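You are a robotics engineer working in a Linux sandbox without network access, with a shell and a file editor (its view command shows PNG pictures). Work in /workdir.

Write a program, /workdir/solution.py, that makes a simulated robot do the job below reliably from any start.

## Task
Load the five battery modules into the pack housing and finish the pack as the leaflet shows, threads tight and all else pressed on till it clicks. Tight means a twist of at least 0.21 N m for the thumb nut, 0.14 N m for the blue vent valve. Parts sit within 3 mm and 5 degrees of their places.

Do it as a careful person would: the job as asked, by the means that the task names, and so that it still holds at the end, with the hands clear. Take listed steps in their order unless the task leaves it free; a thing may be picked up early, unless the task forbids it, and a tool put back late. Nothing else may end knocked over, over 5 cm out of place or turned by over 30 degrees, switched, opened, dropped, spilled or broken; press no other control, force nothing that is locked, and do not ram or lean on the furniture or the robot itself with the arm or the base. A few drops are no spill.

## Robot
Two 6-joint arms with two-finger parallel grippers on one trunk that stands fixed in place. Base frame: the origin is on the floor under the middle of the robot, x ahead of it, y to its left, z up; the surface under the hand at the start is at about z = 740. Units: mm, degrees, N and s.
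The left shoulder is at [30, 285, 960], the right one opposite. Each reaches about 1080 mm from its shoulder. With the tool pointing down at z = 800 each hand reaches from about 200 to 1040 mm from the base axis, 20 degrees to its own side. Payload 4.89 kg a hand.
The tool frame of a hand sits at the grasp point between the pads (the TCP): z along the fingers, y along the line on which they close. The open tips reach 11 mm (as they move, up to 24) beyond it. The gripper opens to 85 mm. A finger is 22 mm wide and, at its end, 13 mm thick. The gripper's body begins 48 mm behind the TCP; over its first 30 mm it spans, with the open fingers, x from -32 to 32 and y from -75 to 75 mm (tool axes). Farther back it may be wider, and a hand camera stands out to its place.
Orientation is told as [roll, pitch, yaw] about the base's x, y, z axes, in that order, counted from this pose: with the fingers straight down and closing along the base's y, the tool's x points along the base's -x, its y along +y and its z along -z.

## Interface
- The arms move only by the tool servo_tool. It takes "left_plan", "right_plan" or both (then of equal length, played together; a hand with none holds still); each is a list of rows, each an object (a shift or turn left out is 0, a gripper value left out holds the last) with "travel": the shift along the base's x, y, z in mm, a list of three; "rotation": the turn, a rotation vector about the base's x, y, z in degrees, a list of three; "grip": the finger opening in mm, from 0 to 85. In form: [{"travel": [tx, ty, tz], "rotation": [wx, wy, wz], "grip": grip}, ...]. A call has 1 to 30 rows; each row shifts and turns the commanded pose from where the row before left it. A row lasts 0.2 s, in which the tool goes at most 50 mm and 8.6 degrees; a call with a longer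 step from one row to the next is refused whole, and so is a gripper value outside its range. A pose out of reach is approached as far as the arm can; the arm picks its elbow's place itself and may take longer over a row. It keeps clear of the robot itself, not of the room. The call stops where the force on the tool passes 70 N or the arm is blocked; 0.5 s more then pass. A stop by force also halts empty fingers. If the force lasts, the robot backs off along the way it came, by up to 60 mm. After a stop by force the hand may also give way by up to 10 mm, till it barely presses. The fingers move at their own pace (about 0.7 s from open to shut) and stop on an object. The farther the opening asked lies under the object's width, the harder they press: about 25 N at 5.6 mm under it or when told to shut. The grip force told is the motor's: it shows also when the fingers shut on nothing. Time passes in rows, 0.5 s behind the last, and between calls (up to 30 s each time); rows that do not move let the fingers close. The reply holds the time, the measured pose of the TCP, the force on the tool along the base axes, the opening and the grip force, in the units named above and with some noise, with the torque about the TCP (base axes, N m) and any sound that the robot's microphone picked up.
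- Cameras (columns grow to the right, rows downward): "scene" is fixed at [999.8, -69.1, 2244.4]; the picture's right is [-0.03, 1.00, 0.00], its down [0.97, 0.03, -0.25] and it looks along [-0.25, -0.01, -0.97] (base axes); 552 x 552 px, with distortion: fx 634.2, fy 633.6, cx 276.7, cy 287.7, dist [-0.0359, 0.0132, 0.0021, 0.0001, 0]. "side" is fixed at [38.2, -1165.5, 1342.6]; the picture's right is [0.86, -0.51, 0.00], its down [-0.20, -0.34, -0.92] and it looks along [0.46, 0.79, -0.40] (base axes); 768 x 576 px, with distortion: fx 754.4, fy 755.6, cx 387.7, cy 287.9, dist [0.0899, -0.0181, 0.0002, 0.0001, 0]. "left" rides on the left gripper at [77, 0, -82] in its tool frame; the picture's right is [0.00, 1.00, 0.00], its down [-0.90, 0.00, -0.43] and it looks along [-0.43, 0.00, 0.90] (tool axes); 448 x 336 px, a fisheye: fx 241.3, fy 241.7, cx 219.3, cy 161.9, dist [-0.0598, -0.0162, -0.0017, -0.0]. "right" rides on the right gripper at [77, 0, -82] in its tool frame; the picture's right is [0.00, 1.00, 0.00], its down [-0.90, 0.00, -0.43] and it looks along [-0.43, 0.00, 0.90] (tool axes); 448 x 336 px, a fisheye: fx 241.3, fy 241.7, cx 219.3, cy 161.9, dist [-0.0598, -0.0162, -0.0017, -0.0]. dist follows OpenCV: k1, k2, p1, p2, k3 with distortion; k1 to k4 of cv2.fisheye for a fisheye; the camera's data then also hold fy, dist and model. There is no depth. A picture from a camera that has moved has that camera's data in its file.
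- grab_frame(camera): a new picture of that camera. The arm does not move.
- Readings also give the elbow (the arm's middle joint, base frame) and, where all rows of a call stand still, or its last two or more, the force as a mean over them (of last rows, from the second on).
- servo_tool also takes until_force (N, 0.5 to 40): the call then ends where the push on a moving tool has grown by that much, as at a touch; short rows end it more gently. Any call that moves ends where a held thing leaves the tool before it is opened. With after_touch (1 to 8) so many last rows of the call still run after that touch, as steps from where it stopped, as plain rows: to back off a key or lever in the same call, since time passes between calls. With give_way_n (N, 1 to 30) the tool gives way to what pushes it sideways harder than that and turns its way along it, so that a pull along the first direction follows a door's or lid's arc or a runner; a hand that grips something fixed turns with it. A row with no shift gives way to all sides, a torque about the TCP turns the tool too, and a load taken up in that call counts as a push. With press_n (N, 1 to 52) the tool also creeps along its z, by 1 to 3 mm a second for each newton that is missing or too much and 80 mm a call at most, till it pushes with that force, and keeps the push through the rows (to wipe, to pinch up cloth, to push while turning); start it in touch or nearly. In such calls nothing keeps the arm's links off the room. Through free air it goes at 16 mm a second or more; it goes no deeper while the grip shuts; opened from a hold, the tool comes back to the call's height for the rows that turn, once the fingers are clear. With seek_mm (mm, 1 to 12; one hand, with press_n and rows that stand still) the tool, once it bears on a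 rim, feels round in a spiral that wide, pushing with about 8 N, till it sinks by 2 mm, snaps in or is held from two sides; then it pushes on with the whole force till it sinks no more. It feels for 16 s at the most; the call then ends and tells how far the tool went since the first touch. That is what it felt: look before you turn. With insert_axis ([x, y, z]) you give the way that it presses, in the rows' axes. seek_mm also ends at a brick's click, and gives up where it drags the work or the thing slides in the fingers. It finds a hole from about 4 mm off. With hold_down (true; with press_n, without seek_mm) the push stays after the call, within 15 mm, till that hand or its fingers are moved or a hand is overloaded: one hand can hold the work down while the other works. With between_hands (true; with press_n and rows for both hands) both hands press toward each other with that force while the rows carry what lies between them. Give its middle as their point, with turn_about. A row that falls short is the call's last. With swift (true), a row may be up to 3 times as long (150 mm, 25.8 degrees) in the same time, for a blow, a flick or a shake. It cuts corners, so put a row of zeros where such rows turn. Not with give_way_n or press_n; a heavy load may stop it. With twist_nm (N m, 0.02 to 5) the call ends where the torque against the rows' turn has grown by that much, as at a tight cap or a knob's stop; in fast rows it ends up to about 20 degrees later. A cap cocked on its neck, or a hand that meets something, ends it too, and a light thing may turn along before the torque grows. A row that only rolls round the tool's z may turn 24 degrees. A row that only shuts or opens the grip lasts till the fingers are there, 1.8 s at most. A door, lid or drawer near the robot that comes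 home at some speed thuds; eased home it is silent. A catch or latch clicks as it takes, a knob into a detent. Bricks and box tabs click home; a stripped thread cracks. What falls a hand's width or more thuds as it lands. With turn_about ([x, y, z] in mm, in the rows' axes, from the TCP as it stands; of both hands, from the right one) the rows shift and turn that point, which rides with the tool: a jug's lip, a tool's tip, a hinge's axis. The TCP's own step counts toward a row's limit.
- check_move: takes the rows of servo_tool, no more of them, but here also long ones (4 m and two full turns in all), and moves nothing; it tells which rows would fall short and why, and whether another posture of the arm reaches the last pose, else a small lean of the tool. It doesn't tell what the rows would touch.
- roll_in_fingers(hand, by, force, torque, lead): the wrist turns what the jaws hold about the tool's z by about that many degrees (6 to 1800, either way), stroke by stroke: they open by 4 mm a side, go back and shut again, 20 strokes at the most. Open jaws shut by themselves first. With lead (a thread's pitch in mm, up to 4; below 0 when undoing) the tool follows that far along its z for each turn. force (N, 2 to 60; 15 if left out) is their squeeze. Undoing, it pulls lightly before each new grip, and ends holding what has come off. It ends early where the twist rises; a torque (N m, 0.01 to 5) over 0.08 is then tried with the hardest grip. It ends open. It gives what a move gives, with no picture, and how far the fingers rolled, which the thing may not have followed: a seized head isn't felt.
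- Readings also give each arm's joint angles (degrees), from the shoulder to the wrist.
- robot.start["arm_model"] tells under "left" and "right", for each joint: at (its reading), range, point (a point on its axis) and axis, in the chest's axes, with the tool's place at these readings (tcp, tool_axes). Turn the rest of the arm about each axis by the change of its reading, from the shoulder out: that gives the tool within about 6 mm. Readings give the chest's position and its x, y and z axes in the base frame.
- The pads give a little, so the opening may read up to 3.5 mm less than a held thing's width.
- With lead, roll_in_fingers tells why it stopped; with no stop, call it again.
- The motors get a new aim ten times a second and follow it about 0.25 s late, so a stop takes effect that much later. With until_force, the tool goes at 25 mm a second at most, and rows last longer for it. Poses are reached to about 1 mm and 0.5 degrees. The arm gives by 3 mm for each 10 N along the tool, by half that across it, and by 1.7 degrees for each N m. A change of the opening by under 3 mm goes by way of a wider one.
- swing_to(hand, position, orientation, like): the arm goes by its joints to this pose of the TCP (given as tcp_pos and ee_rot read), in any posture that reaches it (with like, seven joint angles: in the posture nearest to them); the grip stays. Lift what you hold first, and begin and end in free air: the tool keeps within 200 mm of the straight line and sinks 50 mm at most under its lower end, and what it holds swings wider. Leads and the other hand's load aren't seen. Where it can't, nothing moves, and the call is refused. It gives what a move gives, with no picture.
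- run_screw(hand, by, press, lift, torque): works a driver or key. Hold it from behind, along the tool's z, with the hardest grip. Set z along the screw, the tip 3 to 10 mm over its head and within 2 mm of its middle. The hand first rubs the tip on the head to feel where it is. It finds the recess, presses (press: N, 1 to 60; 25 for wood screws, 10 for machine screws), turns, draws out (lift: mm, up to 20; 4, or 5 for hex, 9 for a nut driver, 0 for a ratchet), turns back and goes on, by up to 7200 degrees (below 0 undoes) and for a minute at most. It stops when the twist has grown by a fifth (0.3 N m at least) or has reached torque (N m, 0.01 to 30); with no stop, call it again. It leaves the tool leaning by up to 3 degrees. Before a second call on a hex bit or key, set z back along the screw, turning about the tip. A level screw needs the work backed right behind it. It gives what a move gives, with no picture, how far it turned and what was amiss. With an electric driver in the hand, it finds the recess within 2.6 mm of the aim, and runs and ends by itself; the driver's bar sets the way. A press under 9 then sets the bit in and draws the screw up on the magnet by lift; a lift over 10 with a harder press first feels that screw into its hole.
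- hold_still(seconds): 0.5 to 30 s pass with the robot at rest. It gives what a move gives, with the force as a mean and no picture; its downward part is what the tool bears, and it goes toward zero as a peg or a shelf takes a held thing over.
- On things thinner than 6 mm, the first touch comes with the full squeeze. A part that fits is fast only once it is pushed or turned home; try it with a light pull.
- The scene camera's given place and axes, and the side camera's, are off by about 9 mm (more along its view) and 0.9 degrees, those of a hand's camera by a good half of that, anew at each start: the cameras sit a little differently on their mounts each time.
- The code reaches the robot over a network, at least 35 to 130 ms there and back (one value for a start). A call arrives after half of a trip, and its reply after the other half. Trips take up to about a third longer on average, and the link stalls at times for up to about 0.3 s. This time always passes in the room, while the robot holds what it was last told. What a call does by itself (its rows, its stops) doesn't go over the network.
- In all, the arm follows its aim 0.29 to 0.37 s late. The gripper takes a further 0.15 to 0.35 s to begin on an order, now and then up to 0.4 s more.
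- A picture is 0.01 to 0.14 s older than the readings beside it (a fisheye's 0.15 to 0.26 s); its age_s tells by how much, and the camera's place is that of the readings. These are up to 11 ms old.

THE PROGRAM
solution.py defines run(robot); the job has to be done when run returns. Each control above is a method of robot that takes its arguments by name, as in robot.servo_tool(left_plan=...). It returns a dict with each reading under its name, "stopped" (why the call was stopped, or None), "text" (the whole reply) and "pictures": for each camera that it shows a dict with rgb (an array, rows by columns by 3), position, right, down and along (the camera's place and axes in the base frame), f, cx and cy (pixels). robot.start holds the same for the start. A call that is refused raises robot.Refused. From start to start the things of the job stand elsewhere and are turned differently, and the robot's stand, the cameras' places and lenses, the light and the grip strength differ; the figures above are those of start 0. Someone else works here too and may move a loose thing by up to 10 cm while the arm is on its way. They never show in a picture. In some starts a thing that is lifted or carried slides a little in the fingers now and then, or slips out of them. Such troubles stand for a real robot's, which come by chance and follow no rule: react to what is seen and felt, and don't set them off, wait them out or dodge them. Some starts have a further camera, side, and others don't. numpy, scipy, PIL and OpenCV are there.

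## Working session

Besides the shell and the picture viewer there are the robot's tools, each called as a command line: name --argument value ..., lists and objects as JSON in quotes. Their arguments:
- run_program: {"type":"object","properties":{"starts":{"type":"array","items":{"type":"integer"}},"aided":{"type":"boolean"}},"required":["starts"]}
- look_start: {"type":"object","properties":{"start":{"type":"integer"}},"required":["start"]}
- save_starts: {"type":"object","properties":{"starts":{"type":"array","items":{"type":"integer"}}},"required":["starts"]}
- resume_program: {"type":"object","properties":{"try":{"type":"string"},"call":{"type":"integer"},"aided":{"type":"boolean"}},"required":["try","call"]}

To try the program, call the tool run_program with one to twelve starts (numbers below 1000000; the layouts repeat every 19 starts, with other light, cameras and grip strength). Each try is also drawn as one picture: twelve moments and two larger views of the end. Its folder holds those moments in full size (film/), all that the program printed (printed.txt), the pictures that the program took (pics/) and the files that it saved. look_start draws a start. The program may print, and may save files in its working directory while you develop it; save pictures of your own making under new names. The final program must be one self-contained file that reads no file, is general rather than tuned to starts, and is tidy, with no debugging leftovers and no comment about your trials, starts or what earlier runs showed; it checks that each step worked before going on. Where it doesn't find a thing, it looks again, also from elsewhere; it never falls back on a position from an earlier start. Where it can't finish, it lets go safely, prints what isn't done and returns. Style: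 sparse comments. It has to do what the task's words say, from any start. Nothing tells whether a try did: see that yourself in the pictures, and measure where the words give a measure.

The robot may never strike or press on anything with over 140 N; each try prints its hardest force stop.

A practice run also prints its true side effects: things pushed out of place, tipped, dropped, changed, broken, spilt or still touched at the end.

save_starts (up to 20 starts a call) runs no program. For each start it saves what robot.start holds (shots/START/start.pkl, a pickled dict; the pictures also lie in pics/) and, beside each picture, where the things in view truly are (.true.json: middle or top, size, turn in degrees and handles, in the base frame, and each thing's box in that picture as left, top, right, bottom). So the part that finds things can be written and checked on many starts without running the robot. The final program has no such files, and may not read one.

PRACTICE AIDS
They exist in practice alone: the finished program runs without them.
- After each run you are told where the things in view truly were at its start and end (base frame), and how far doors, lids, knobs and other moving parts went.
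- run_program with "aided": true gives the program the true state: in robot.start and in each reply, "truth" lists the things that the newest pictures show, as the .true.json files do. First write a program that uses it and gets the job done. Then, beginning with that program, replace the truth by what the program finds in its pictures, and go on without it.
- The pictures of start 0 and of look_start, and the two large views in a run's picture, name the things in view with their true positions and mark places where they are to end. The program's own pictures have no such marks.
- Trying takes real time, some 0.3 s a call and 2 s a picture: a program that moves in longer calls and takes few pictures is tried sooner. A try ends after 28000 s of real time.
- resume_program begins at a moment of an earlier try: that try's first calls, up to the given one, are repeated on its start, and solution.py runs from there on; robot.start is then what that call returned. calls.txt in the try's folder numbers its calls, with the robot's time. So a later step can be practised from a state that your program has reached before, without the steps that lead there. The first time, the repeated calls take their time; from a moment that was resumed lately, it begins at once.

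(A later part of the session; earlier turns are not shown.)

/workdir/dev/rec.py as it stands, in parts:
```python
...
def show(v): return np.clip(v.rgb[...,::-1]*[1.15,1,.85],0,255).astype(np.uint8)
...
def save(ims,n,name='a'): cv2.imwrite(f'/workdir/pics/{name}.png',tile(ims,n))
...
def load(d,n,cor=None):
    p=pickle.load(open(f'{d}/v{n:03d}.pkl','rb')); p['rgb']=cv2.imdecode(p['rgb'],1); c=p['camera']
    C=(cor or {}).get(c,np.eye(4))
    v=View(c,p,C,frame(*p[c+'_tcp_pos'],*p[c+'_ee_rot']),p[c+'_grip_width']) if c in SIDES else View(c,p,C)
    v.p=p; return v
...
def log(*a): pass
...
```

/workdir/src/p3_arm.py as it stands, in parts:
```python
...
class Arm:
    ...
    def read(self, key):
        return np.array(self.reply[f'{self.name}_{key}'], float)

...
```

run_program --starts '[3,4,7,8,9,10,11,13,14,15,16,18]' --aided true

```text
start 3: the program ran to its end; ended at 1611 s after 952 calls; force stops 0; side effects: none; picture: runs/018_start3/film.png
truly, at the start (base frame, mm): small battery module middle [511.0, 564.0, 766.0], turned -4.0 degrees; small battery module middle [642.0, 438.0, 766.0], turned -13.0 degrees; small battery module middle [808.0, 428.0, 766.0], turned 85.0 degrees; small battery module middle [499.0, -188.0, 766.0], turned -172.0 degrees; small battery module middle [587.0, -331.0, 766.0], turned -180.0 degrees; black clamp bar middle [760.0, 120.0, 757.0], turned -90.0 degrees; thumb nut middle [826.0, 138.0, 749.0], turned 39.0 degrees; thumb nut middle [873.0, -48.0, 749.0], turned 79.0 degrees; orange busbar link middle [785.0, -400.0, 750.0], turned -17.0 degrees; orange busbar link middle [626.0, -161.0, 750.0], turned 125.0 degrees; orange busbar link middle [870.0, -202.0, 750.0], turned -176.0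 degrees; orange busbar link middle [812.0, 16.0, 750.0], turned -90.0 degrees; red pole cover middle [851.0, 368.0, 751.0], turned 178.0 degrees; black pole cover middle [841.0, -118.0, 751.0], turned 118.0 degrees; yellow coolant cap middle [882.0, 155.0, 751.0], turned 112.0 degrees; yellow coolant cap middle [701.0, 578.0, 751.0], turned -176.0 degrees
truly, at the end (base frame, mm): small battery module middle [585.0, -24.0, 788.0], turned -90.0 degrees; small battery module middle [585.0, 264.0, 788.0], turned -90.0 degrees; small battery module middle [584.0, 192.0, 788.0], turned 90.0 degrees; small battery module middle [584.0, 47.0, 788.0], turned 90.0 degrees; small battery module middle [585.0, 120.0, 788.0], turned -90.0 degrees; black clamp bar middle [584.0, 119.0, 807.0], turned -90.0 degrees; thumb nut middle [585.0, -78.0, 821.0], turned -14.0 degrees; thumb nut middle [585.0, 318.0, 821.0], turned -22.0 degrees; orange busbar link middle [630.0, 84.0, 813.0], turned -90.0 degrees; orange busbar link middle [540.0, 12.0, 813.0], turned 90.0 degrees; orange busbar link middle [540.0, 156.0, 813.0], turned -90.0 degrees; orange busbar link middle [630.0, 228.0, 813.0], turned -89.0 degrees; red pole cover middle [540.0, 264.0, 814.0], turned 179.0 degrees; black pole cover middle [630.0, -24.0, 814.0], turned 117.0 degrees; yellow coolant cap middle [684.0, -5.0, 794.0], turned 111.0 degrees; yellow coolant cap middle [684.0, -62.0, 794.0], turned -178.0 degrees
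Trying again: the thumb nut wasn't where it had been seen.
The pack is done.
real 2631 cpu 106

start 4: the program ran to its end; ended at 1907 s after 1204 calls; force stops 0; side effects: none; picture: runs/018_start4/film.png
truly, at the start (base frame, mm): small battery module middle [523.0, 350.0, 766.0], turned 168.0 degrees; small battery module middle [624.0, 396.0, 766.0], turned -17.0 degrees; small battery module middle [743.0, 361.0, 766.0], turned 90.0 degrees; small battery module middle [569.0, -296.0, 766.0], turned 41.0 degrees; small battery module middle [635.0, -480.0, 766.0], turned 120.0 degrees; black clamp bar middle [758.0, 23.0, 757.0], turned -89.0 degrees; thumb nut middle [841.0, 226.0, 749.0], turned -148.0 degrees; thumb nut middle [872.0, 79.0, 749.0], turned 61.0 degrees; orange busbar link middle [828.0, -410.0, 750.0], turned -175.0 degrees; orange busbar link middle [694.0, -338.0, 750.0], turned 138.0 degrees; orange busbar link middle [808.0, -276.0, 750.0], turned 163.0 degrees; orange busbar link middle [839.0, -179.0, 750.0], turned -7.0 degrees; red pole cover middle [940.0, 211.0, 751.0], turned 142.0 degrees; black pole cover middle [855.0, -331.0, 751.0], turned 86.0 degrees; yellow coolant cap middle [756.0, 299.0, 751.0], turned -138.0 degrees; yellow coolant cap middle [856.0, 140.0, 751.0], turned 112.0 degrees
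truly, at the end (base frame, mm): small battery module middle [585.0, 20.0, 788.0], turned -90.0 degrees; small battery module middle [585.0, 92.0, 788.0], turned 90.0 degrees; small battery module middle [584.0, 164.0, 788.0], turned -90.0 degrees; small battery module middle [585.0, -124.0, 788.0], turned -90.0 degrees; small battery module middle [585.0, -52.0, 788.0], turned 90.0 degrees; black clamp bar middle [584.0, 21.0, 807.0], turned -90.0 degrees; thumb nut middle [585.0, 218.0, 821.0], turned 109.0 degrees; thumb nut middle [585.0, -178.0, 821.0], turned 32.0 degrees; orange busbar link middle [630.0, 128.0, 813.0], turned -90.0 degrees; orange busbar link middle [540.0, -88.0, 813.0], turned 90.0 degrees; orange busbar link middle [630.0, -16.0, 813.0], turned 90.0 degrees; orange busbar link middle [540.0, 56.0, 813.0], turned -90.0 degrees; red pole cover middle [540.0, 164.0, 814.0], turned 110.0 degrees; black pole cover middle [630.0, -124.0, 814.0], turned 86.0 degrees; yellow coolant cap middle [684.0, -162.0, 795.0], turned -139.0 degrees; yellow coolant cap middle [769.0, -141.0, 751.0], turned -144.0 degrees
Trying again: the thumb nut doesn't get tight.
Trying again: stopped in row 1 (left hand): the held thing left the tool; the commanded pose is now the measured one.
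Trying again: the coolant cap doesn't go into its seat.
Trying again: the coolant cap doesn't go into its seat.
Trying again: the coolant cap sticks on its way in.
Trying again: the coolant cap sticks on its way in.
Trying again: the coolant cap sticks on its way in.
Giving up: the coolant cap failed too often.
Not done: coolant cap, vent valve, controller, service plug
real 3464 cpu 83

start 7: the program ran to its end; ended at 1501 s after 923 calls; force stops 0; side effects: none; picture: runs/018_start7/film.png
truly, at the start (base frame, mm): small battery module middle [517.0, 350.0, 766.0], turned -13.0 degrees; small battery module middle [623.0, 328.0, 766.0], turned 7.0 degrees; small battery module middle [812.0, 505.0, 766.0], turned 23.0 degrees; small battery module middle [699.0, -398.0, 766.0], turned 87.0 degrees; small battery module middle [878.0, -286.0, 766.0], turned -83.0 degrees; black clamp bar middle [770.0, -18.0, 757.0], turned -95.0 degrees; thumb nut middle [810.0, 292.0, 749.0], turned 172.0 degrees; thumb nut middle [860.0, 120.0, 749.0], turned -129.0 degrees; orange busbar link middle [608.0, -295.0, 750.0], turned 135.0 degrees; orange busbar link middle [820.0, -450.0, 750.0], turned -84.0 degrees; orange busbar link middle [569.0, -403.0, 750.0], turned -87.0 degrees; orange busbar link middle [885.0, -35.0, 750.0], turned -106.0 degrees; red pole cover middle [750.0, 301.0, 751.0], turned 150.0 degrees; black pole cover middle [696.0, 279.0, 751.0], turned 19.0 degrees; yellow coolant cap middle [877.0, 353.0, 751.0], turned -98.0 degrees; yellow coolant cap middle [861.0, 264.0, 751.0], turned 146.0 degrees
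truly, at the end (base frame, mm): small battery module middle [584.0, 93.0, 788.0], turned 90.0 degrees; small battery module middle [585.0, -123.0, 788.0], turned -90.0 degrees; small battery module middle [585.0, 21.0, 788.0], turned -90.0 degrees; small battery module middle [585.0, -52.0, 788.0], turned 90.0 degrees; small battery module middle [585.0, 164.0, 788.0], turned -90.0 degrees; black clamp bar middle [585.0, 20.0, 807.0], turned -90.0 degrees; thumb nut middle [585.0, -178.0, 821.0], turned 133.0 degrees; thumb nut middle [585.0, 218.0, 821.0], turned 146.0 degrees; orange busbar link middle [540.0, -88.0, 813.0], turned 90.0 degrees; orange busbar link middle [540.0, 56.0, 813.0], turned -90.0 degrees; orange busbar link middle [630.0, -16.0, 813.0], turned -90.0 degrees; orange busbar link middle [630.0, 128.0, 813.0], turned -90.0 degrees; red pole cover middle [540.0, 164.0, 814.0], turned 147.0 degrees; black pole cover middle [630.0, -124.0, 814.0], turned -41.0 degrees; yellow coolant cap middle [684.0, -105.0, 794.0], turned -97.0 degrees; yellow coolant cap middle [684.0, -162.0, 795.0], turned 146.0 degrees
The pack is done.
real 2525 cpu 86

start 8: the program ran to its end; ended at 1659 s after 979 calls; force stops 0; side effects: none; picture: runs/018_start8/film.png
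truly, at the start (base frame, mm): small battery module middle [645.0, 407.0, 766.0], turned -175.0 degrees; small battery module middle [634.0, 231.0, 766.0], turned 29.0 degrees; small battery module middle [745.0, 215.0, 766.0], turned -176.0 degrees; small battery module middle [583.0, -434.0, 766.0], turned -2.0 degrees; small battery module middle [698.0, -399.0, 766.0], turned -65.0 degrees; black clamp bar middle [808.0, -77.0, 757.0], turned -92.0 degrees; thumb nut middle [862.0, 99.0, 749.0], turned -147.0 degrees; thumb nut middle [1032.0, -264.0, 749.0], turned 112.0 degrees; orange busbar link middle [950.0, -301.0, 750.0], turned -134.0 degrees; orange busbar link middle [846.0, -472.0, 750.0], turned 154.0 degrees; orange busbar link middle [978.0, -519.0, 750.0], turned 75.0 degrees; orange busbar link middle [699.0, -617.0, 750.0], turned 166.0 degrees; red pole cover middle [887.0, 219.0, 751.0], turned -11.0 degrees; black pole cover middle [819.0, -381.0, 751.0], turned 96.0 degrees; yellow coolant cap middle [882.0, 157.0, 751.0], turned 165.0 degrees; yellow coolant cap middle [869.0, 326.0, 751.0], turned 124.0 degrees
truly, at the end (base frame, mm): small battery module middle [635.0, -8.0, 788.0], turned 90.0 degrees; small battery module middle [635.0, -224.0, 788.0], turned -90.0 degrees; small battery module middle [635.0, 64.0, 788.0], turned -90.0 degrees; small battery module middle [635.0, -151.0, 788.0], turned 90.0 degrees; small battery module middle [635.0, -80.0, 788.0], turned -90.0 degrees; black clamp bar middle [634.0, -80.0, 807.0], turned -90.0 degrees; thumb nut middle [635.0, -278.0, 821.0], turned -145.0 degrees; thumb nut middle [635.0, 118.0, 821.0], turned 48.0 degrees; orange busbar link middle [590.0, -188.0, 813.0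], turned -90.0 degrees; orange busbar link middle [680.0, -116.0, 813.0], turned 90.0 degrees; orange busbar link middle [680.0, 28.0, 813.0], turned 90.0 degrees; orange busbar link middle [590.0, -44.0, 813.0], turned 90.0 degrees; red pole cover middle [590.0, 64.0, 814.0], turned -40.0 degrees; black pole cover middle [680.0, -224.0, 814.0], turned 109.0 degrees; yellow coolant cap middle [734.0, -205.0, 794.0], turned -105.0 degrees; yellow coolant cap middle [734.0, -262.0, 795.0], turned -146.0 degrees
Trying again: stopped in row 2 (left hand): the held thing left the tool; the commanded pose is now the measured one.
Trying again: the red pole cover slid in the fingers.
Trying again: stopped in row 5 (right hand): the held thing left the tool; the commanded pose is now the measured one.
Trying again: the vent valve wasn't where it had been seen.
Trying again: the vent valve wasn't where it had been seen.
Trying again: the vent valve wasn't where it had been seen.
Trying again: the vent valve wasn't where it had been seen.
Trying again: the vent valve wasn't where it had been seen.
Giving up: the vent valve failed too often.
Not done: vent valve, controller, service plug
real 2769 cpu 129

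start 9: the program ran to its end; ended at 1666 s after 931 calls; force stops 0; side effects: none; picture: runs/018_start9/film.png
truly, at the start (base frame, mm): small battery module middle [485.0, 263.0, 766.0], turned -152.0 degrees; small battery module middle [576.0, 299.0, 766.0], turned 0.0 degrees; small battery module middle [659.0, 330.0, 766.0], turned -165.0 degrees; small battery module middle [474.0, -371.0, 766.0], turned 1.0 degrees; small battery module middle [548.0, -366.0, 766.0], turned -1.0 degrees; black clamp bar middle [712.0, -20.0, 757.0], turned -89.0 degrees; thumb nut middle [752.0, 269.0, 749.0], turned 167.0 degrees; thumb nut middle [779.0, -38.0, 749.0], turned 155.0 degrees; orange busbar link middle [433.0, -203.0, 750.0], turned 101.0 degrees; orange busbar link middle [603.0, -492.0, 750.0], turned 21.0 degrees; orange busbar link middle [796.0, -306.0, 750.0], turned 86.0 degrees; orange busbar link middle [632.0, -338.0, 750.0], turned -51.0 degrees; red pole cover middle [678.0, 449.0, 751.0], turned 68.0 degrees; black pole cover middle [783.0, -182.0, 751.0], turned 168.0 degrees; yellow coolant cap middle [801.0, 201.0, 751.0], turned -50.0 degrees; yellow coolant cap middle [775.0, 19.0, 751.0], turned 61.0 degrees
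truly, at the end (base frame, mm): small battery module middle [535.0, -174.0, 788.0], turned -90.0 degrees; small battery module middle [535.0, -102.0, 788.0], turned 90.0 degrees; small battery module middle [535.0, -30.0, 788.0], turned -90.0 degrees; small battery module middle [535.0, 42.0, 788.0], turned 90.0 degrees; small battery module middle [535.0, 114.0, 788.0], turned -90.0 degrees; black clamp bar middle [535.0, -30.0, 807.0], turned -90.0 degrees; thumb nut middle [535.0, 168.0, 821.0], turned 93.0 degrees; thumb nut middle [535.0, -228.0, 821.0], turned 109.0 degrees; orange busbar link middle [580.0, 78.0, 813.0], turned 90.0 degrees; orange busbar link middle [490.0, -138.0, 813.0], turned 90.0 degrees; orange busbar link middle [490.0, 6.0, 813.0], turned 90.0 degrees; orange busbar link middle [580.0, -66.0, 813.0], turned -90.0 degrees; red pole cover middle [490.0, 114.0, 814.0], turned 69.0 degrees; black pole cover middle [580.0, -174.0, 814.0], turned 169.0 degrees; yellow coolant cap middle [634.0, -155.0, 794.0], turned -50.0 degrees; yellow coolant cap middle [634.0, -212.0, 795.0], turned 61.0 degrees
Trying again: the fingers met something over the link.
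Trying again: the fingers met something over the link.
Trying again: the fingers met something over the link.
Trying again: the fingers met something over the link.
Trying again: the fingers met something over the link.
The pack is done.
real 2693 cpu 269

start 10: the program ran to its end; ended at 1326 s after 759 calls; force stops 0; side effects: none; picture: runs/018_start10/film.png
truly, at the start (base frame, mm): small battery module middle [428.0, 329.0, 766.0], turned -29.0 degrees; small battery module middle [522.0, 322.0, 766.0], turned 1.0 degrees; small battery module middle [633.0, 352.0, 766.0], turned 180.0 degrees; small battery module middle [451.0, -413.0, 766.0], turned -120.0 degrees; small battery module middle [779.0, -417.0, 766.0], turned -32.0 degrees; black clamp bar middle [666.0, -49.0, 757.0], turned -88.0 degrees; thumb nut middle [741.0, 216.0, 749.0], turned 41.0 degrees; thumb nut middle [783.0, -288.0, 749.0], turned -155.0 degrees; orange busbar link middle [544.0, -425.0, 750.0], turned 91.0 degrees; orange busbar link middle [639.0, -343.0, 750.0], turned -4.0 degrees; orange busbar link middle [724.0, -547.0, 750.0], turned 9.0 degrees; orange busbar link middle [719.0, -230.0, 750.0], turned -95.0 degrees; red pole cover middle [726.0, -140.0, 751.0], turned -91.0 degrees; black pole cover middle [765.0, -69.0, 751.0], turned -8.0 degrees; yellow coolant cap middle [840.0, 263.0, 751.0], turned -122.0 degrees; yellow coolant cap middle [456.0, 216.0, 751.0], turned -140.0 degrees
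truly, at the end (base frame, mm): small battery module middle [485.0, -174.0, 788.0], turned -90.0 degrees; small battery module middle [484.0, 43.0, 788.0], turned 90.0 degrees; small battery module middle [485.0, -30.0, 788.0], turned -90.0 degrees; small battery module middle [485.0, -102.0, 788.0], turned 90.0 degrees; small battery module middle [484.0, 114.0, 788.0], turned -90.0 degrees; black clamp bar middle [485.0, -30.0, 807.0], turned -90.0 degrees; thumb nut middle [485.0, 168.0, 821.0], turned -56.0 degrees; thumb nut middle [485.0, -228.0, 821.0], turned 175.0 degrees; orange busbar link middle [530.0, -66.0, 813.0], turned 90.0 degrees; orange busbar link middle [440.0, 6.0, 813.0], turned -90.0 degrees; orange busbar link middle [530.0, 78.0, 813.0], turned 90.0 degrees; orange busbar link middle [440.0, -138.0, 813.0], turned -90.0 degrees; red pole cover middle [440.0, 114.0, 814.0], turned 0.0 degrees; black pole cover middle [530.0, -174.0, 814.0], turned 23.0 degrees; yellow coolant cap middle [584.0, -212.0, 795.0], turned -122.0 degrees; yellow coolant cap middle [456.0, 216.0, 751.0], turned -140.0 degrees
Trying again: the fingers met something over the coolant cap.
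Trying again: the fingers met something over the coolant cap.
Trying again: the fingers met something over the coolant cap.
Trying again: the fingers met something over the coolant cap.
Trying again: the fingers met something over the coolant cap.
Trying again: the fingers met something over the coolant cap.
Giving up: the coolant cap failed too often.
Not done: coolant cap, vent valve, controller, service plug
real 2150 cpu 86

start 11: the program ran to its end; ended at 1359 s after 763 calls; force stops 0; side effects: none; picture: runs/018_start11/film.png
truly, at the start (base frame, mm): small battery module middle [433.0, 366.0, 766.0], turned 177.0 degrees; small battery module middle [519.0, 410.0, 766.0], turned 173.0 degrees; small battery module middle [600.0, 394.0, 766.0], turned -3.0 degrees; small battery module middle [553.0, -352.0, 766.0], turned -9.0 degrees; small battery module middle [664.0, -317.0, 766.0], turned -91.0 degrees; black clamp bar middle [660.0, 20.0, 757.0], turned -90.0 degrees; thumb nut middle [717.0, 69.0, 749.0], turned -89.0 degrees; thumb nut middle [781.0, -103.0, 749.0], turned -61.0 degrees; orange busbar link middle [451.0, -317.0, 750.0], turned 44.0 degrees; orange busbar link middle [756.0, -486.0, 750.0], turned -160.0 degrees; orange busbar link middle [694.0, -399.0, 750.0], turned 155.0 degrees; orange busbar link middle [772.0, -286.0, 750.0], turned 93.0 degrees; red pole cover middle [713.0, 193.0, 751.0], turned 115.0 degrees; black pole cover middle [739.0, -47.0, 751.0], turned -133.0 degrees; yellow coolant cap middle [771.0, 16.0, 751.0], turned -172.0 degrees; yellow coolant cap middle [773.0, 281.0, 751.0], turned -137.0 degrees
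truly, at the end (base frame, mm): small battery module middle [485.0, -124.0, 788.0], turned -90.0 degrees; small battery module middle [485.0, 92.0, 788.0], turned 90.0 degrees; small battery module middle [485.0, 164.0, 788.0], turned -90.0 degrees; small battery module middle [485.0, 20.0, 788.0], turned -90.0 degrees; small battery module middle [485.0, -52.0, 788.0], turned 90.0 degrees; black clamp bar middle [484.0, 20.0, 807.0], turned -90.0 degrees; thumb nut middle [485.0, -178.0, 821.0], turned -136.0 degrees; thumb nut middle [485.0, 218.0, 821.0], turned -162.0 degrees; orange busbar link middle [440.0, -88.0, 813.0], turned 90.0 degrees; orange busbar link middle [530.0, 128.0, 813.0], turned -90.0 degrees; orange busbar link middle [440.0, 56.0, 813.0], turned 90.0 degrees; orange busbar link middle [530.0, -16.0, 813.0], turned 90.0 degrees; red pole cover middle [451.0, 299.0, 751.0], turned -30.0 degrees; black pole cover middle [739.0, -47.0, 751.0], turned -133.0 degrees; yellow coolant cap middle [771.0, 16.0, 751.0], turned -172.0 degrees; yellow coolant cap middle [773.0, 281.0, 751.0], turned -137.0 degrees
Trying again: the module slid in the fingers.
Trying again: stopped in row 8 (right hand): the held thing left the tool; the commanded pose is now the measured one.
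Trying again: the red pole cover wasn't where it had been seen.
Trying again: the red pole cover wasn't where it had been seen.
Trying again: the red pole cover doesn't go into its seat.
Trying again: the red pole cover wasn't where it had been seen.
Trying again: the red pole cover wasn't where it had been seen.
Giving up: the red pole cover failed too often.
Not done: red pole cover, black pole cover, coolant cap, coolant cap, vent valve, controller, service plug
real 2278 cpu 81

start 13: the program ran to its end; ended at 1818 s after 1033 calls; force stops 0; side effects: none; picture: runs/018_start13/film.png
truly, at the start (base frame, mm): small battery module middle [562.0, 322.0, 766.0], turned -169.0 degrees; small battery module middle [677.0, 330.0, 766.0], turned 167.0 degrees; small battery module middle [794.0, 293.0, 766.0], turned -5.0 degrees; small battery module middle [584.0, -341.0, 766.0], turned 18.0 degrees; small battery module middle [714.0, -421.0, 766.0], turned 113.0 degrees; black clamp bar middle [807.0, -36.0, 757.0], turned -91.0 degrees; thumb nut middle [880.0, 100.0, 749.0], turned -171.0 degrees; thumb nut middle [867.0, 47.0, 749.0], turned -124.0 degrees; orange busbar link middle [586.0, -480.0, 750.0], turned 36.0 degrees; orange busbar link middle [738.0, -538.0, 750.0], turned 141.0 degrees; orange busbar link middle [847.0, -512.0, 750.0], turned 55.0 degrees; orange busbar link middle [899.0, -176.0, 750.0], turned 106.0 degrees; red pole cover middle [990.0, 195.0, 751.0], turned 129.0 degrees; black pole cover middle [755.0, -336.0, 751.0], turned -76.0 degrees; yellow coolant cap middle [919.0, -87.0, 751.0], turned 163.0 degrees; yellow coolant cap middle [1010.0, 277.0, 751.0], turned 17.0 degrees
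truly, at the end (base frame, mm): small battery module middle [636.0, -30.0, 788.0], turned -90.0 degrees; small battery module middle [635.0, 43.0, 788.0], turned 90.0 degrees; small battery module middle [635.0, 114.0, 788.0], turned -90.0 degrees; small battery module middle [635.0, -174.0, 788.0], turned -90.0 degrees; small battery module middle [635.0, -102.0, 788.0], turned 90.0 degrees; black clamp bar middle [636.0, -31.0, 807.0], turned -90.0 degrees; thumb nut middle [635.0, -228.0, 821.0], turned 122.0 degrees; thumb nut middle [635.0, 168.0, 821.0], turned -78.0 degrees; orange busbar link middle [586.0, -480.0, 750.0], turned 36.0 degrees; orange busbar link middle [738.0, -538.0, 750.0], turned 141.0 degrees; orange busbar link middle [847.0, -512.0, 750.0], turned 55.0 degrees; orange busbar link middle [899.0, -176.0, 750.0], turned 106.0 degrees; red pole cover middle [990.0, 195.0, 751.0], turned 129.0 degrees; black pole cover middle [755.0, -336.0, 751.0], turned -76.0 degrees; yellow coolant cap middle [919.0, -87.0, 751.0], turned 163.0 degrees; yellow coolant cap middle [1010.0, 277.0, 751.0], turned 17.0 degrees
Trying again: the module sticks on its way in.
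Trying again: stopped in row 6 (left hand): the held thing left the tool; the commanded pose is now the measured one.
Trying again: the thumb nut doesn't get tight.
Trying again: the thumb nut doesn't get tight.
Trying again: the thumb nut doesn't get tight.
Trying again: the thumb nut doesn't get tight.
Trying again: the thumb nut doesn't get tight.
Trying again: the thumb nut doesn't get tight.
Giving up: the thumb nut failed too often.
Traceback (most recent call last):
  File "solution.py", line 1351, in run
    try: _run(Recorder(robot))
         ~~~~^^^^^^^^^^^^^^^^^
  File "solution.py", line 1321, in run
    assembler.park(arm)
    ~~~~~~~~~~~~~~^^^^^
  File "solution.py", line 847, in park
    self.travel(arm, home)
    ~~~~~~~~~~~^^^^^^^^^^^
  File "solution.py", line 977, in travel
    arm.go(start, pace=25 if arm.held else 45)
    ~~~~~~^^^^^^^^^^^^^^^^^^^^^^^^^^^^^^^^^^^^
  File "solution.py", line 735, in go
    raise Trouble(self.reply['stopped'])
<run_path>.Trouble: stopped in row 1 (left hand): the held thing left the tool; the commanded pose is now the measured one

real 3830 cpu 59

start 14: the program ran to its end; ended at 1520 s after 880 calls; force stops 0; side effects: none; picture: runs/018_start14/film.png
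truly, at the start (base frame, mm): small battery module middle [656.0, 344.0, 766.0], turned -177.0 degrees; small battery module middle [499.0, 347.0, 766.0], turned -21.0 degrees; small battery module middle [672.0, 230.0, 766.0], turned 85.0 degrees; small battery module middle [488.0, -406.0, 766.0], turned 19.0 degrees; small battery module middle [628.0, -348.0, 766.0], turned -2.0 degrees; black clamp bar middle [710.0, -38.0, 757.0], turned -88.0 degrees; thumb nut middle [771.0, -5.0, 749.0], turned 3.0 degrees; thumb nut middle [778.0, -116.0, 749.0], turned -55.0 degrees; orange busbar link middle [715.0, -479.0, 750.0], turned 127.0 degrees; orange busbar link middle [730.0, -322.0, 750.0], turned -68.0 degrees; orange busbar link middle [808.0, -444.0, 750.0], turned 101.0 degrees; orange busbar link middle [845.0, -308.0, 750.0], turned -83.0 degrees; red pole cover middle [754.0, 371.0, 751.0], turned -121.0 degrees; black pole cover middle [814.0, -174.0, 751.0], turned 48.0 degrees; yellow coolant cap middle [832.0, -9.0, 751.0], turned -103.0 degrees; yellow coolant cap middle [572.0, 223.0, 751.0], turned -86.0 degrees
truly, at the end (base frame, mm): small battery module middle [535.0, 42.0, 788.0], turned 90.0 degrees; small battery module middle [534.0, -174.0, 788.0], turned -90.0 degrees; small battery module middle [535.0, 114.0, 788.0], turned -90.0 degrees; small battery module middle [534.0, -102.0, 788.0], turned 90.0 degrees; small battery module middle [535.0, -29.0, 788.0], turned -90.0 degrees; black clamp bar middle [535.0, -29.0, 807.0], turned -90.0 degrees; thumb nut middle [535.0, -228.0, 821.0], turned -46.0 degrees; thumb nut middle [535.0, 168.0, 821.0], turned -112.0 degrees; orange busbar link middle [490.0, -138.0, 813.0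], turned 90.0 degrees; orange busbar link middle [580.0, -66.0, 813.0], turned -90.0 degrees; orange busbar link middle [580.0, 78.0, 813.0], turned 90.0 degrees; orange busbar link middle [490.0, 6.0, 813.0], turned -90.0 degrees; red pole cover middle [490.0, 114.0, 814.0], turned -121.0 degrees; black pole cover middle [580.0, -174.0, 814.0], turned 48.0 degrees; yellow coolant cap middle [634.0, -212.0, 794.0], turned -106.0 degrees; yellow coolant cap middle [634.0, -155.0, 794.0], turned -115.0 degrees
Trying again: the link wasn't where it had been seen.
The pack is done.
real 2593 cpu 84

start 15: the program ran to its end; ended at 1615 s after 939 calls; force stops 0; side effects: none; picture: runs/018_start15/film.png
truly, at the start (base frame, mm): small battery module middle [574.0, 349.0, 766.0], turned 11.0 degrees; small battery module middle [663.0, 306.0, 766.0], turned 3.0 degrees; small battery module middle [761.0, 338.0, 766.0], turned 9.0 degrees; small battery module middle [683.0, -522.0, 766.0], turned -14.0 degrees; small battery module middle [649.0, -327.0, 766.0], turned -93.0 degrees; black clamp bar middle [810.0, -30.0, 757.0], turned -90.0 degrees; thumb nut middle [940.0, -39.0, 749.0], turned -106.0 degrees; thumb nut middle [977.0, -261.0, 749.0], turned 176.0 degrees; orange busbar link middle [744.0, -375.0, 750.0], turned -85.0 degrees; orange busbar link middle [929.0, -322.0, 750.0], turned 169.0 degrees; orange busbar link middle [816.0, -274.0, 750.0], turned 179.0 degrees; orange busbar link middle [977.0, -419.0, 750.0], turned -31.0 degrees; red pole cover middle [911.0, -165.0, 751.0], turned -124.0 degrees; black pole cover middle [881.0, -119.0, 751.0], turned 1.0 degrees; yellow coolant cap middle [996.0, 321.0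, 751.0], turned 101.0 degrees; yellow coolant cap middle [767.0, 237.0, 751.0], turned -80.0 degrees
truly, at the end (base frame, mm): small battery module middle [635.0, -174.0, 788.0], turned -90.0 degrees; small battery module middle [634.0, -30.0, 788.0], turned -90.0 degrees; small battery module middle [635.0, 115.0, 788.0], turned -90.0 degrees; small battery module middle [635.0, 42.0, 788.0], turned 90.0 degrees; small battery module middle [635.0, -103.0, 788.0], turned 90.0 degrees; black clamp bar middle [636.0, -30.0, 807.0], turned -90.0 degrees; thumb nut middle [635.0, 168.0, 821.0], turned 167.0 degrees; thumb nut middle [635.0, -228.0, 821.0], turned 124.0 degrees; orange busbar link middle [680.0, -66.0, 813.0], turned -90.0 degrees; orange busbar link middle [590.0, 6.0, 813.0], turned 90.0 degrees; orange busbar link middle [590.0, -138.0, 813.0], turned 90.0 degrees; orange busbar link middle [680.0, 78.0, 813.0], turned -90.0 degrees; red pole cover middle [590.0, 114.0, 814.0], turned -66.0 degrees; black pole cover middle [680.0, -174.0, 814.0], turned 3.0 degrees; yellow coolant cap middle [734.0, -155.0, 795.0], turned 104.0 degrees; yellow coolant cap middle [734.0, -212.0, 794.0], turned -171.0 degrees
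The pack is done.
real 2603 cpu 92

start 16: the program ran to its end; ended at 1720 s after 863 calls; force stops 0; side effects: none; picture: runs/018_start16/film.png
truly, at the start (base frame, mm): small battery module middle [430.0, 389.0, 766.0], turned 161.0 degrees; small battery module middle [550.0, 404.0, 766.0], turned -12.0 degrees; small battery module middle [803.0, 373.0, 766.0], turned 3.0 degrees; small battery module middle [413.0, -258.0, 766.0], turned -2.0 degrees; small battery module middle [510.0, -238.0, 766.0], turned -4.0 degrees; black clamp bar middle [675.0, 58.0, 757.0], turned -84.0 degrees; thumb nut middle [655.0, 320.0, 749.0], turned -177.0 degrees; thumb nut middle [767.0, 59.0, 749.0], turned 9.0 degrees; orange busbar link middle [585.0, -268.0, 750.0], turned -86.0 degrees; orange busbar link middle [478.0, -393.0, 750.0], turned 9.0 degrees; orange busbar link middle [634.0, -457.0, 750.0], turned 116.0 degrees; orange busbar link middle [694.0, -257.0, 750.0], turned 51.0 degrees; red pole cover middle [720.0, 328.0, 751.0], turned -80.0 degrees; black pole cover middle [570.0, -191.0, 751.0], turned 178.0 degrees; yellow coolant cap middle [542.0, 304.0, 751.0], turned -154.0 degrees; yellow coolant cap middle [629.0, 388.0, 751.0], turned -127.0 degrees
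truly, at the end (base frame, mm): small battery module middle [485.0, -74.0, 788.0], turned -90.0 degrees; small battery module middle [485.0, 142.0, 788.0], turned 90.0 degrees; small battery module middle [485.0, 214.0, 788.0], turned -90.0 degrees; small battery module middle [484.0, 70.0, 788.0], turned -90.0 degrees; small battery module middle [484.0, -2.0, 788.0], turned 90.0 degrees; black clamp bar middle [484.0, 70.0, 807.0], turned -90.0 degrees; thumb nut middle [485.0, 268.0, 821.0], turned 119.0 degrees; thumb nut middle [485.0, -128.0, 821.0], turned -56.0 degrees; orange busbar link middle [530.0, 34.0, 813.0], turned -90.0 degrees; orange busbar link middle [440.0, -38.0, 813.0], turned 90.0 degrees; orange busbar link middle [530.0, 178.0, 813.0], turned 90.0 degrees; orange busbar link middle [440.0, 106.0, 813.0], turned 90.0 degrees; red pole cover middle [440.0, 214.0, 814.0], turned -108.0 degrees; black pole cover middle [530.0, -74.0, 814.0], turned -123.0 degrees; yellow coolant cap middle [542.0, 304.0, 751.0], turned -154.0 degrees; yellow coolant cap middle [584.0, -112.0, 794.0], turned -125.0 degrees
Trying again: the fingers met something over the module.
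Trying again: the red pole cover slid in the fingers.
Trying again: the coolant cap wasn't seen from close by.
Trying again: the coolant cap wasn't seen from close by.
Trying again: the coolant cap wasn't seen from close by.
Trying again: the coolant cap wasn't seen from close by.
Trying again: the coolant cap wasn't seen from close by.
Trying again: the coolant cap wasn't seen from close by.
Giving up: the coolant cap failed too often.
Not done: coolant cap, vent valve, controller, service plug
real 2985 cpu 370

start 18: the program ran to its end; ended at 1273 s after 815 calls; force stops 0; side effects: none; picture: runs/018_start18/film.png
truly, at the start (base frame, mm): small battery module middle [509.0, 399.0, 766.0], turned 13.0 degrees; small battery module middle [622.0, 539.0, 766.0], turned 177.0 degrees; small battery module middle [715.0, 419.0, 766.0], turned 7.0 degrees; small battery module middle [571.0, -242.0, 766.0], turned 167.0 degrees; small battery module middle [576.0, -431.0, 766.0], turned -91.0 degrees; black clamp bar middle [779.0, 60.0, 757.0], turned -89.0 degrees; thumb nut middle [855.0, 151.0, 749.0], turned 37.0 degrees; thumb nut middle [921.0, -268.0, 749.0], turned 171.0 degrees; orange busbar link middle [838.0, -433.0, 750.0], turned -140.0 degrees; orange busbar link middle [754.0, -204.0, 750.0], turned -161.0 degrees; orange busbar link middle [659.0, -227.0, 750.0], turned 74.0 degrees; orange busbar link middle [873.0, -174.0, 750.0], turned 85.0 degrees; red pole cover middle [837.0, 257.0, 751.0], turned 18.0 degrees; black pole cover middle [868.0, 92.0, 751.0], turned 30.0 degrees; yellow coolant cap middle [850.0, -60.0, 751.0], turned 163.0 degrees; yellow coolant cap middle [595.0, 348.0, 751.0], turned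 -86.0 degrees
truly, at the end (base frame, mm): small battery module middle [585.0, -74.0, 788.0], turned -90.0 degrees; small battery module middle [585.0, 142.0, 788.0], turned 90.0 degrees; small battery module middle [585.0, 214.0, 788.0], turned -90.0 degrees; small battery module middle [585.0, 70.0, 788.0], turned -90.0 degrees; small battery module middle [585.0, -2.0, 788.0], turned 90.0 degrees; black clamp bar middle [586.0, 69.0, 807.0], turned -90.0 degrees; thumb nut middle [585.0, -128.0, 821.0], turned -36.0 degrees; thumb nut middle [585.0, 268.0, 821.0], turned 117.0 degrees; orange busbar link middle [540.0, 106.0, 813.0], turned -90.0 degrees; orange busbar link middle [630.0, 34.0, 813.0], turned -90.0 degrees; orange busbar link middle [540.0, -38.0, 813.0], turned 90.0 degrees; orange busbar link middle [630.0, 178.0, 813.0], turned 90.0 degrees; red pole cover middle [550.0, 380.0, 751.0], turned 18.0 degrees; black pole cover middle [868.0, 92.0, 751.0], turned 30.0 degrees; yellow coolant cap middle [850.0, -60.0, 751.0], turned 163.0 degrees; yellow coolant cap middle [595.0, 348.0, 751.0], turned -86.0 degrees
Trying again: the module sticks on its way in.
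Trying again: the module sticks on its way in.
Trying again: the red pole cover slid in the fingers.
Trying again: the red pole cover slid in the fingers.
Trying again: the red pole cover slid in the fingers.
Trying again: the red pole cover slid in the fingers.
Trying again: the red pole cover slid in the fingers.
Trying again: the red pole cover slid in the fingers.
Giving up: the red pole cover failed too often.
Not done: red pole cover, black pole cover, coolant cap, coolant cap, vent valve, controller, service plug
real 2263 cpu 76
```

```bash
cd /workdir/dev; cat > drops.py <<'E'
from rec import *
import re
ims=[]
for d in sorted(sum([glob.glob(f'/workdir/runs/{int(r):03d}_*') for r in sys.argv[1:]],[])):
    L=open(d+'/log.txt').read().split('\n')
    for i,l in enumerate(L):
        if l.startswith('DROP'):
            g=max(k for k in range(i) if L[k].startswith('GRIP')); t0=[float(x.split()[1]) for x in L[:g] if x.startswith('   #') and 'view' not in x][-1]
            k=next(k for k in range(g,i) if L[k].startswith('   #') and 'view' not in L[k] and ('left the tool' in L[k] or k==i-1))
            n=int(next(x for x in L[i:] if ' view ' in x).split()[2]); v=load(d,n)
            print(d[-11:],l[:75],'dt',round(float(L[k].split()[1])-t0,1),'calls',k-g,'view',n,[x[x.index('heard'):][:12] for x in L[k:i+3] if 'heard' in x])
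            ims.append(show(v))
save(ims,3)
E
python drops.py 18
```

```text
018_start11 DROP red pole cover [489.75, 168.32, 839.5, -0.1, -0.6, 49.1] dt 4.5 calls 2 view 58 []
018_start13 DROP thumb nut [636.39, 164.58, 840.0, -0.14, -0.24, -0.0] dt 4.4 calls 2 view 42 []
/018_start4 DROP coolant cap [684.79, -104.88, 839.58, 0.2, 0.0, 0.0] dt 4.7 calls 3 view 64 []
/018_start8 DROP clamp bar [793.21, -77.59, 838.99, 0.4, 0.0, 88.6] dt 2.7 calls 2 view 36 []
/018_start8 DROP vent valve [873.4, -379.98, 841.59, 0.1, 0.03, 0.0] dt 2.4 calls 1 view 90 []
```

View /workdir/pics/a.png

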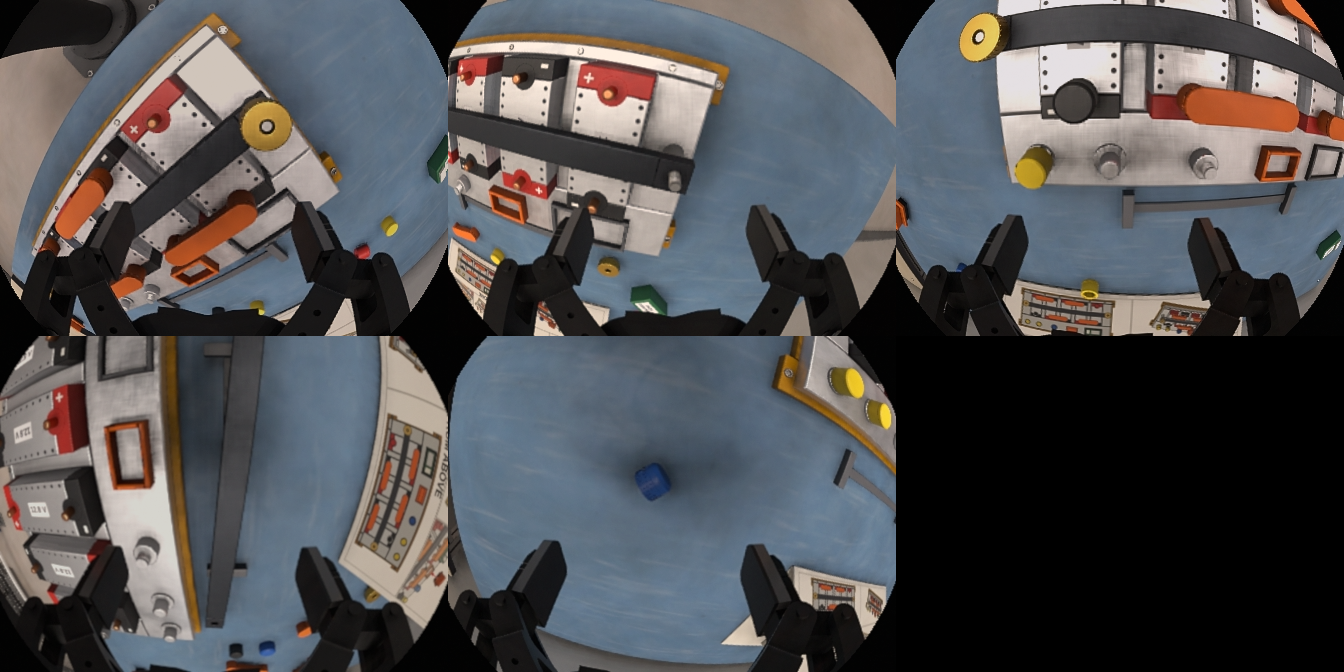

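```bash
cd /workdir/dev; for s in 10 9; do grep -m2 'TROUBLE the fingers met' -B3 ../runs/018_start$s/log.txt | cut -c1-130; grep -m1 'TROUBLE the fingers met' -B14 ../runs/018_start$s/log.txt | grep view; done;  grep -m1 'TROUBLE the fingers met' -B12 ../runs/018_start16/log.txt | cut -c1-130 | tail -5; grep -m1 'TROUBLE the coolant cap wasn' -B24 ../runs/018_start16/log.txt | grep -v ' [lr] 2 ' | cut -c1-70 | tail -9; grep -m1 'TROUBLE the red' -B18 ../runs/018_start18/log.txt | grep 'view\|LOAD\|GRIP' | cut -c1-120
```

```text
   #694 1219.8 l 3 455.9 216.2 829.0 R 0.1 -0.2 -75.0 F 0.1 0.7 -0.1 M -0.02 0.0 0.0 g 33.9 0.0 
   #695 1223.0 l 13 455.4 215.1 779.2 R 0.0 -0.2 -75.0 F 0.8 0.3 0.1 M -0.03 -0.01 0.01 g 33.9 0.1 stopped in row 13 (left hand): 
   #696 1224.0 l 1 455.1 214.3 808.4 R 0.1 -0.2 -74.9 F -0.9 0.3 0.2 M 0.0 -0.01 -0.01 g 33.9 0.0 
TROUBLE the fingers met something over the coolant cap
--
   #706 1239.8 l 3 455.9 214.8 826.7 R 0.1 -0.2 -75.0 F -0.3 -0.1 0.5 M -0.01 -0.03 -0.02 g 33.2 0.0 
   #707 1242.9 l 12 455.6 216.1 777.6 R 0.0 -0.1 -75.0 F -0.5 0.1 0.3 M -0.02 -0.02 -0.03 g 33.2 0.2 stopped in row 12 (left hand)
   #708 1243.9 l 1 455.9 215.8 808.5 R 0.1 -0.2 -75.0 F -0.2 -0.1 -0.3 M 0.0 -0.02 -0.03 g 33.2 0.1 
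TROUBLE the fingers met something over the coolant cap
   #688 view 60 left
   #568 1011.0 r 3 424.9 -191.9 829.1 R 15.7 25.2 -79.5 F 0.3 -0.4 0.2 M 0.01 -0.01 0.02 g 30.7 0.0 
   #569 1014.1 r 12 425.2 -192.2 774.7 R 16.1 25.0 -79.3 F -0.6 0.0 0.1 M 0.04 0.01 -0.01 g 30.7 0.0 stopped in row 12 (right hand
   #570 1015.0 r 1 425.7 -192.5 804.4 R 16.1 25.0 -79.3 F 0.4 0.6 -0.3 M 0.03 -0.01 0.01 g 30.7 0.0 
TROUBLE the fingers met something over the link
--
   #580 1048.0 r 3 425.2 -191.5 830.2 R 16.1 25.0 -79.3 F -0.1 -1.1 -0.1 M 0.05 0.02 -0.02 g 30.7 0.2 
   #581 1051.4 r 13 425.6 -191.7 774.9 R 16.1 25.0 -79.3 F -0.5 -0.4 0.8 M -0.01 -0.01 0.03 g 30.7 0.1 stopped in row 13 (right ha
   #582 1052.2 r 1 425.7 -192.0 804.8 R 16.1 25.0 -79.3 F -0.3 -0.1 0.1 M -0.01 0.02 -0.01 g 30.7 0.1 
TROUBLE the fingers met something over the link
   #559 view 53 scene
   #562 view 54 right
   #143 256.0 l 1 554.5 404.2 863.7 R 0.1 0.1 82.7 F 0.2 -0.8 -0.1 M -0.03 0.01 -0.01 g 85.3 0.0 
   #144 257.4 l 1 554.6 404.1 863.7 R 0.1 0.1 82.7 F -0.1 0.9 0.0 M 0.01 -0.04 0.02 g 61.3 0.1 
   #145 261.2 l 17 555.1 402.9 797.8 R 0.2 0.2 82.7 F -0.2 0.3 1.8 M 0.0 0.05 -0.01 g 61.6 0.1 stopped in row 16 (left hand): the 
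   #146 262.2 l 1 554.4 402.4 827.5 R 0.0 0.1 82.7 F 0.3 -0.1 0.4 M 0.02 -0.02 0.01 g 60.8 0.1 
TROUBLE the fingers met something over the module
   #736 1312.5 l 13 541.6 317.8 867.8 R -0.1 -44.8 -90.1 F -0.3 0.1 -0
   #738 view 73 left
   #739 1322.2 l 1 541.5 317.7 867.5 R 0.0 -44.9 -90.1 F -0.4 0.1 0.1 
   #741 view 74 left
   #742 1332.2 l 1 541.3 316.2 867.7 R 0.0 -44.9 -90.1 F 0.4 -1.1 0.1 
   #744 view 75 left
   #745 1340.8 l 13 291.7 539.4 1058.2 R 0.0 -0.1 -0.1 F -0.6 0.7 0.1 
   #747 view 76 scene
TROUBLE the coolant cap wasn't seen from close by
   #655 view 60 left
GRIP red pole cover [0.09, 0.0, -32.97, 0.0, 0.0, 0.0] seen [0.21, 0.25, 0.4, 0.01, 0.43, -0.0] 0.88 0.99
   #660 view 61 left
LOAD red pole cover [0.18, -0.08, -0.16, 0.0, -0.56, 0.0] 0.31 0.88 0.24
   #663 view 62 left
LOAD red pole cover [0.85, 0.01, 0.33, -0.0, 0.15, 0.0] 0.21 0.88 1.62
   #666 view 63 left
LOAD red pole cover [-0.24, -0.01, -0.03, 0.0, 0.08, 0.0] 0.41 0.88 0.35
```

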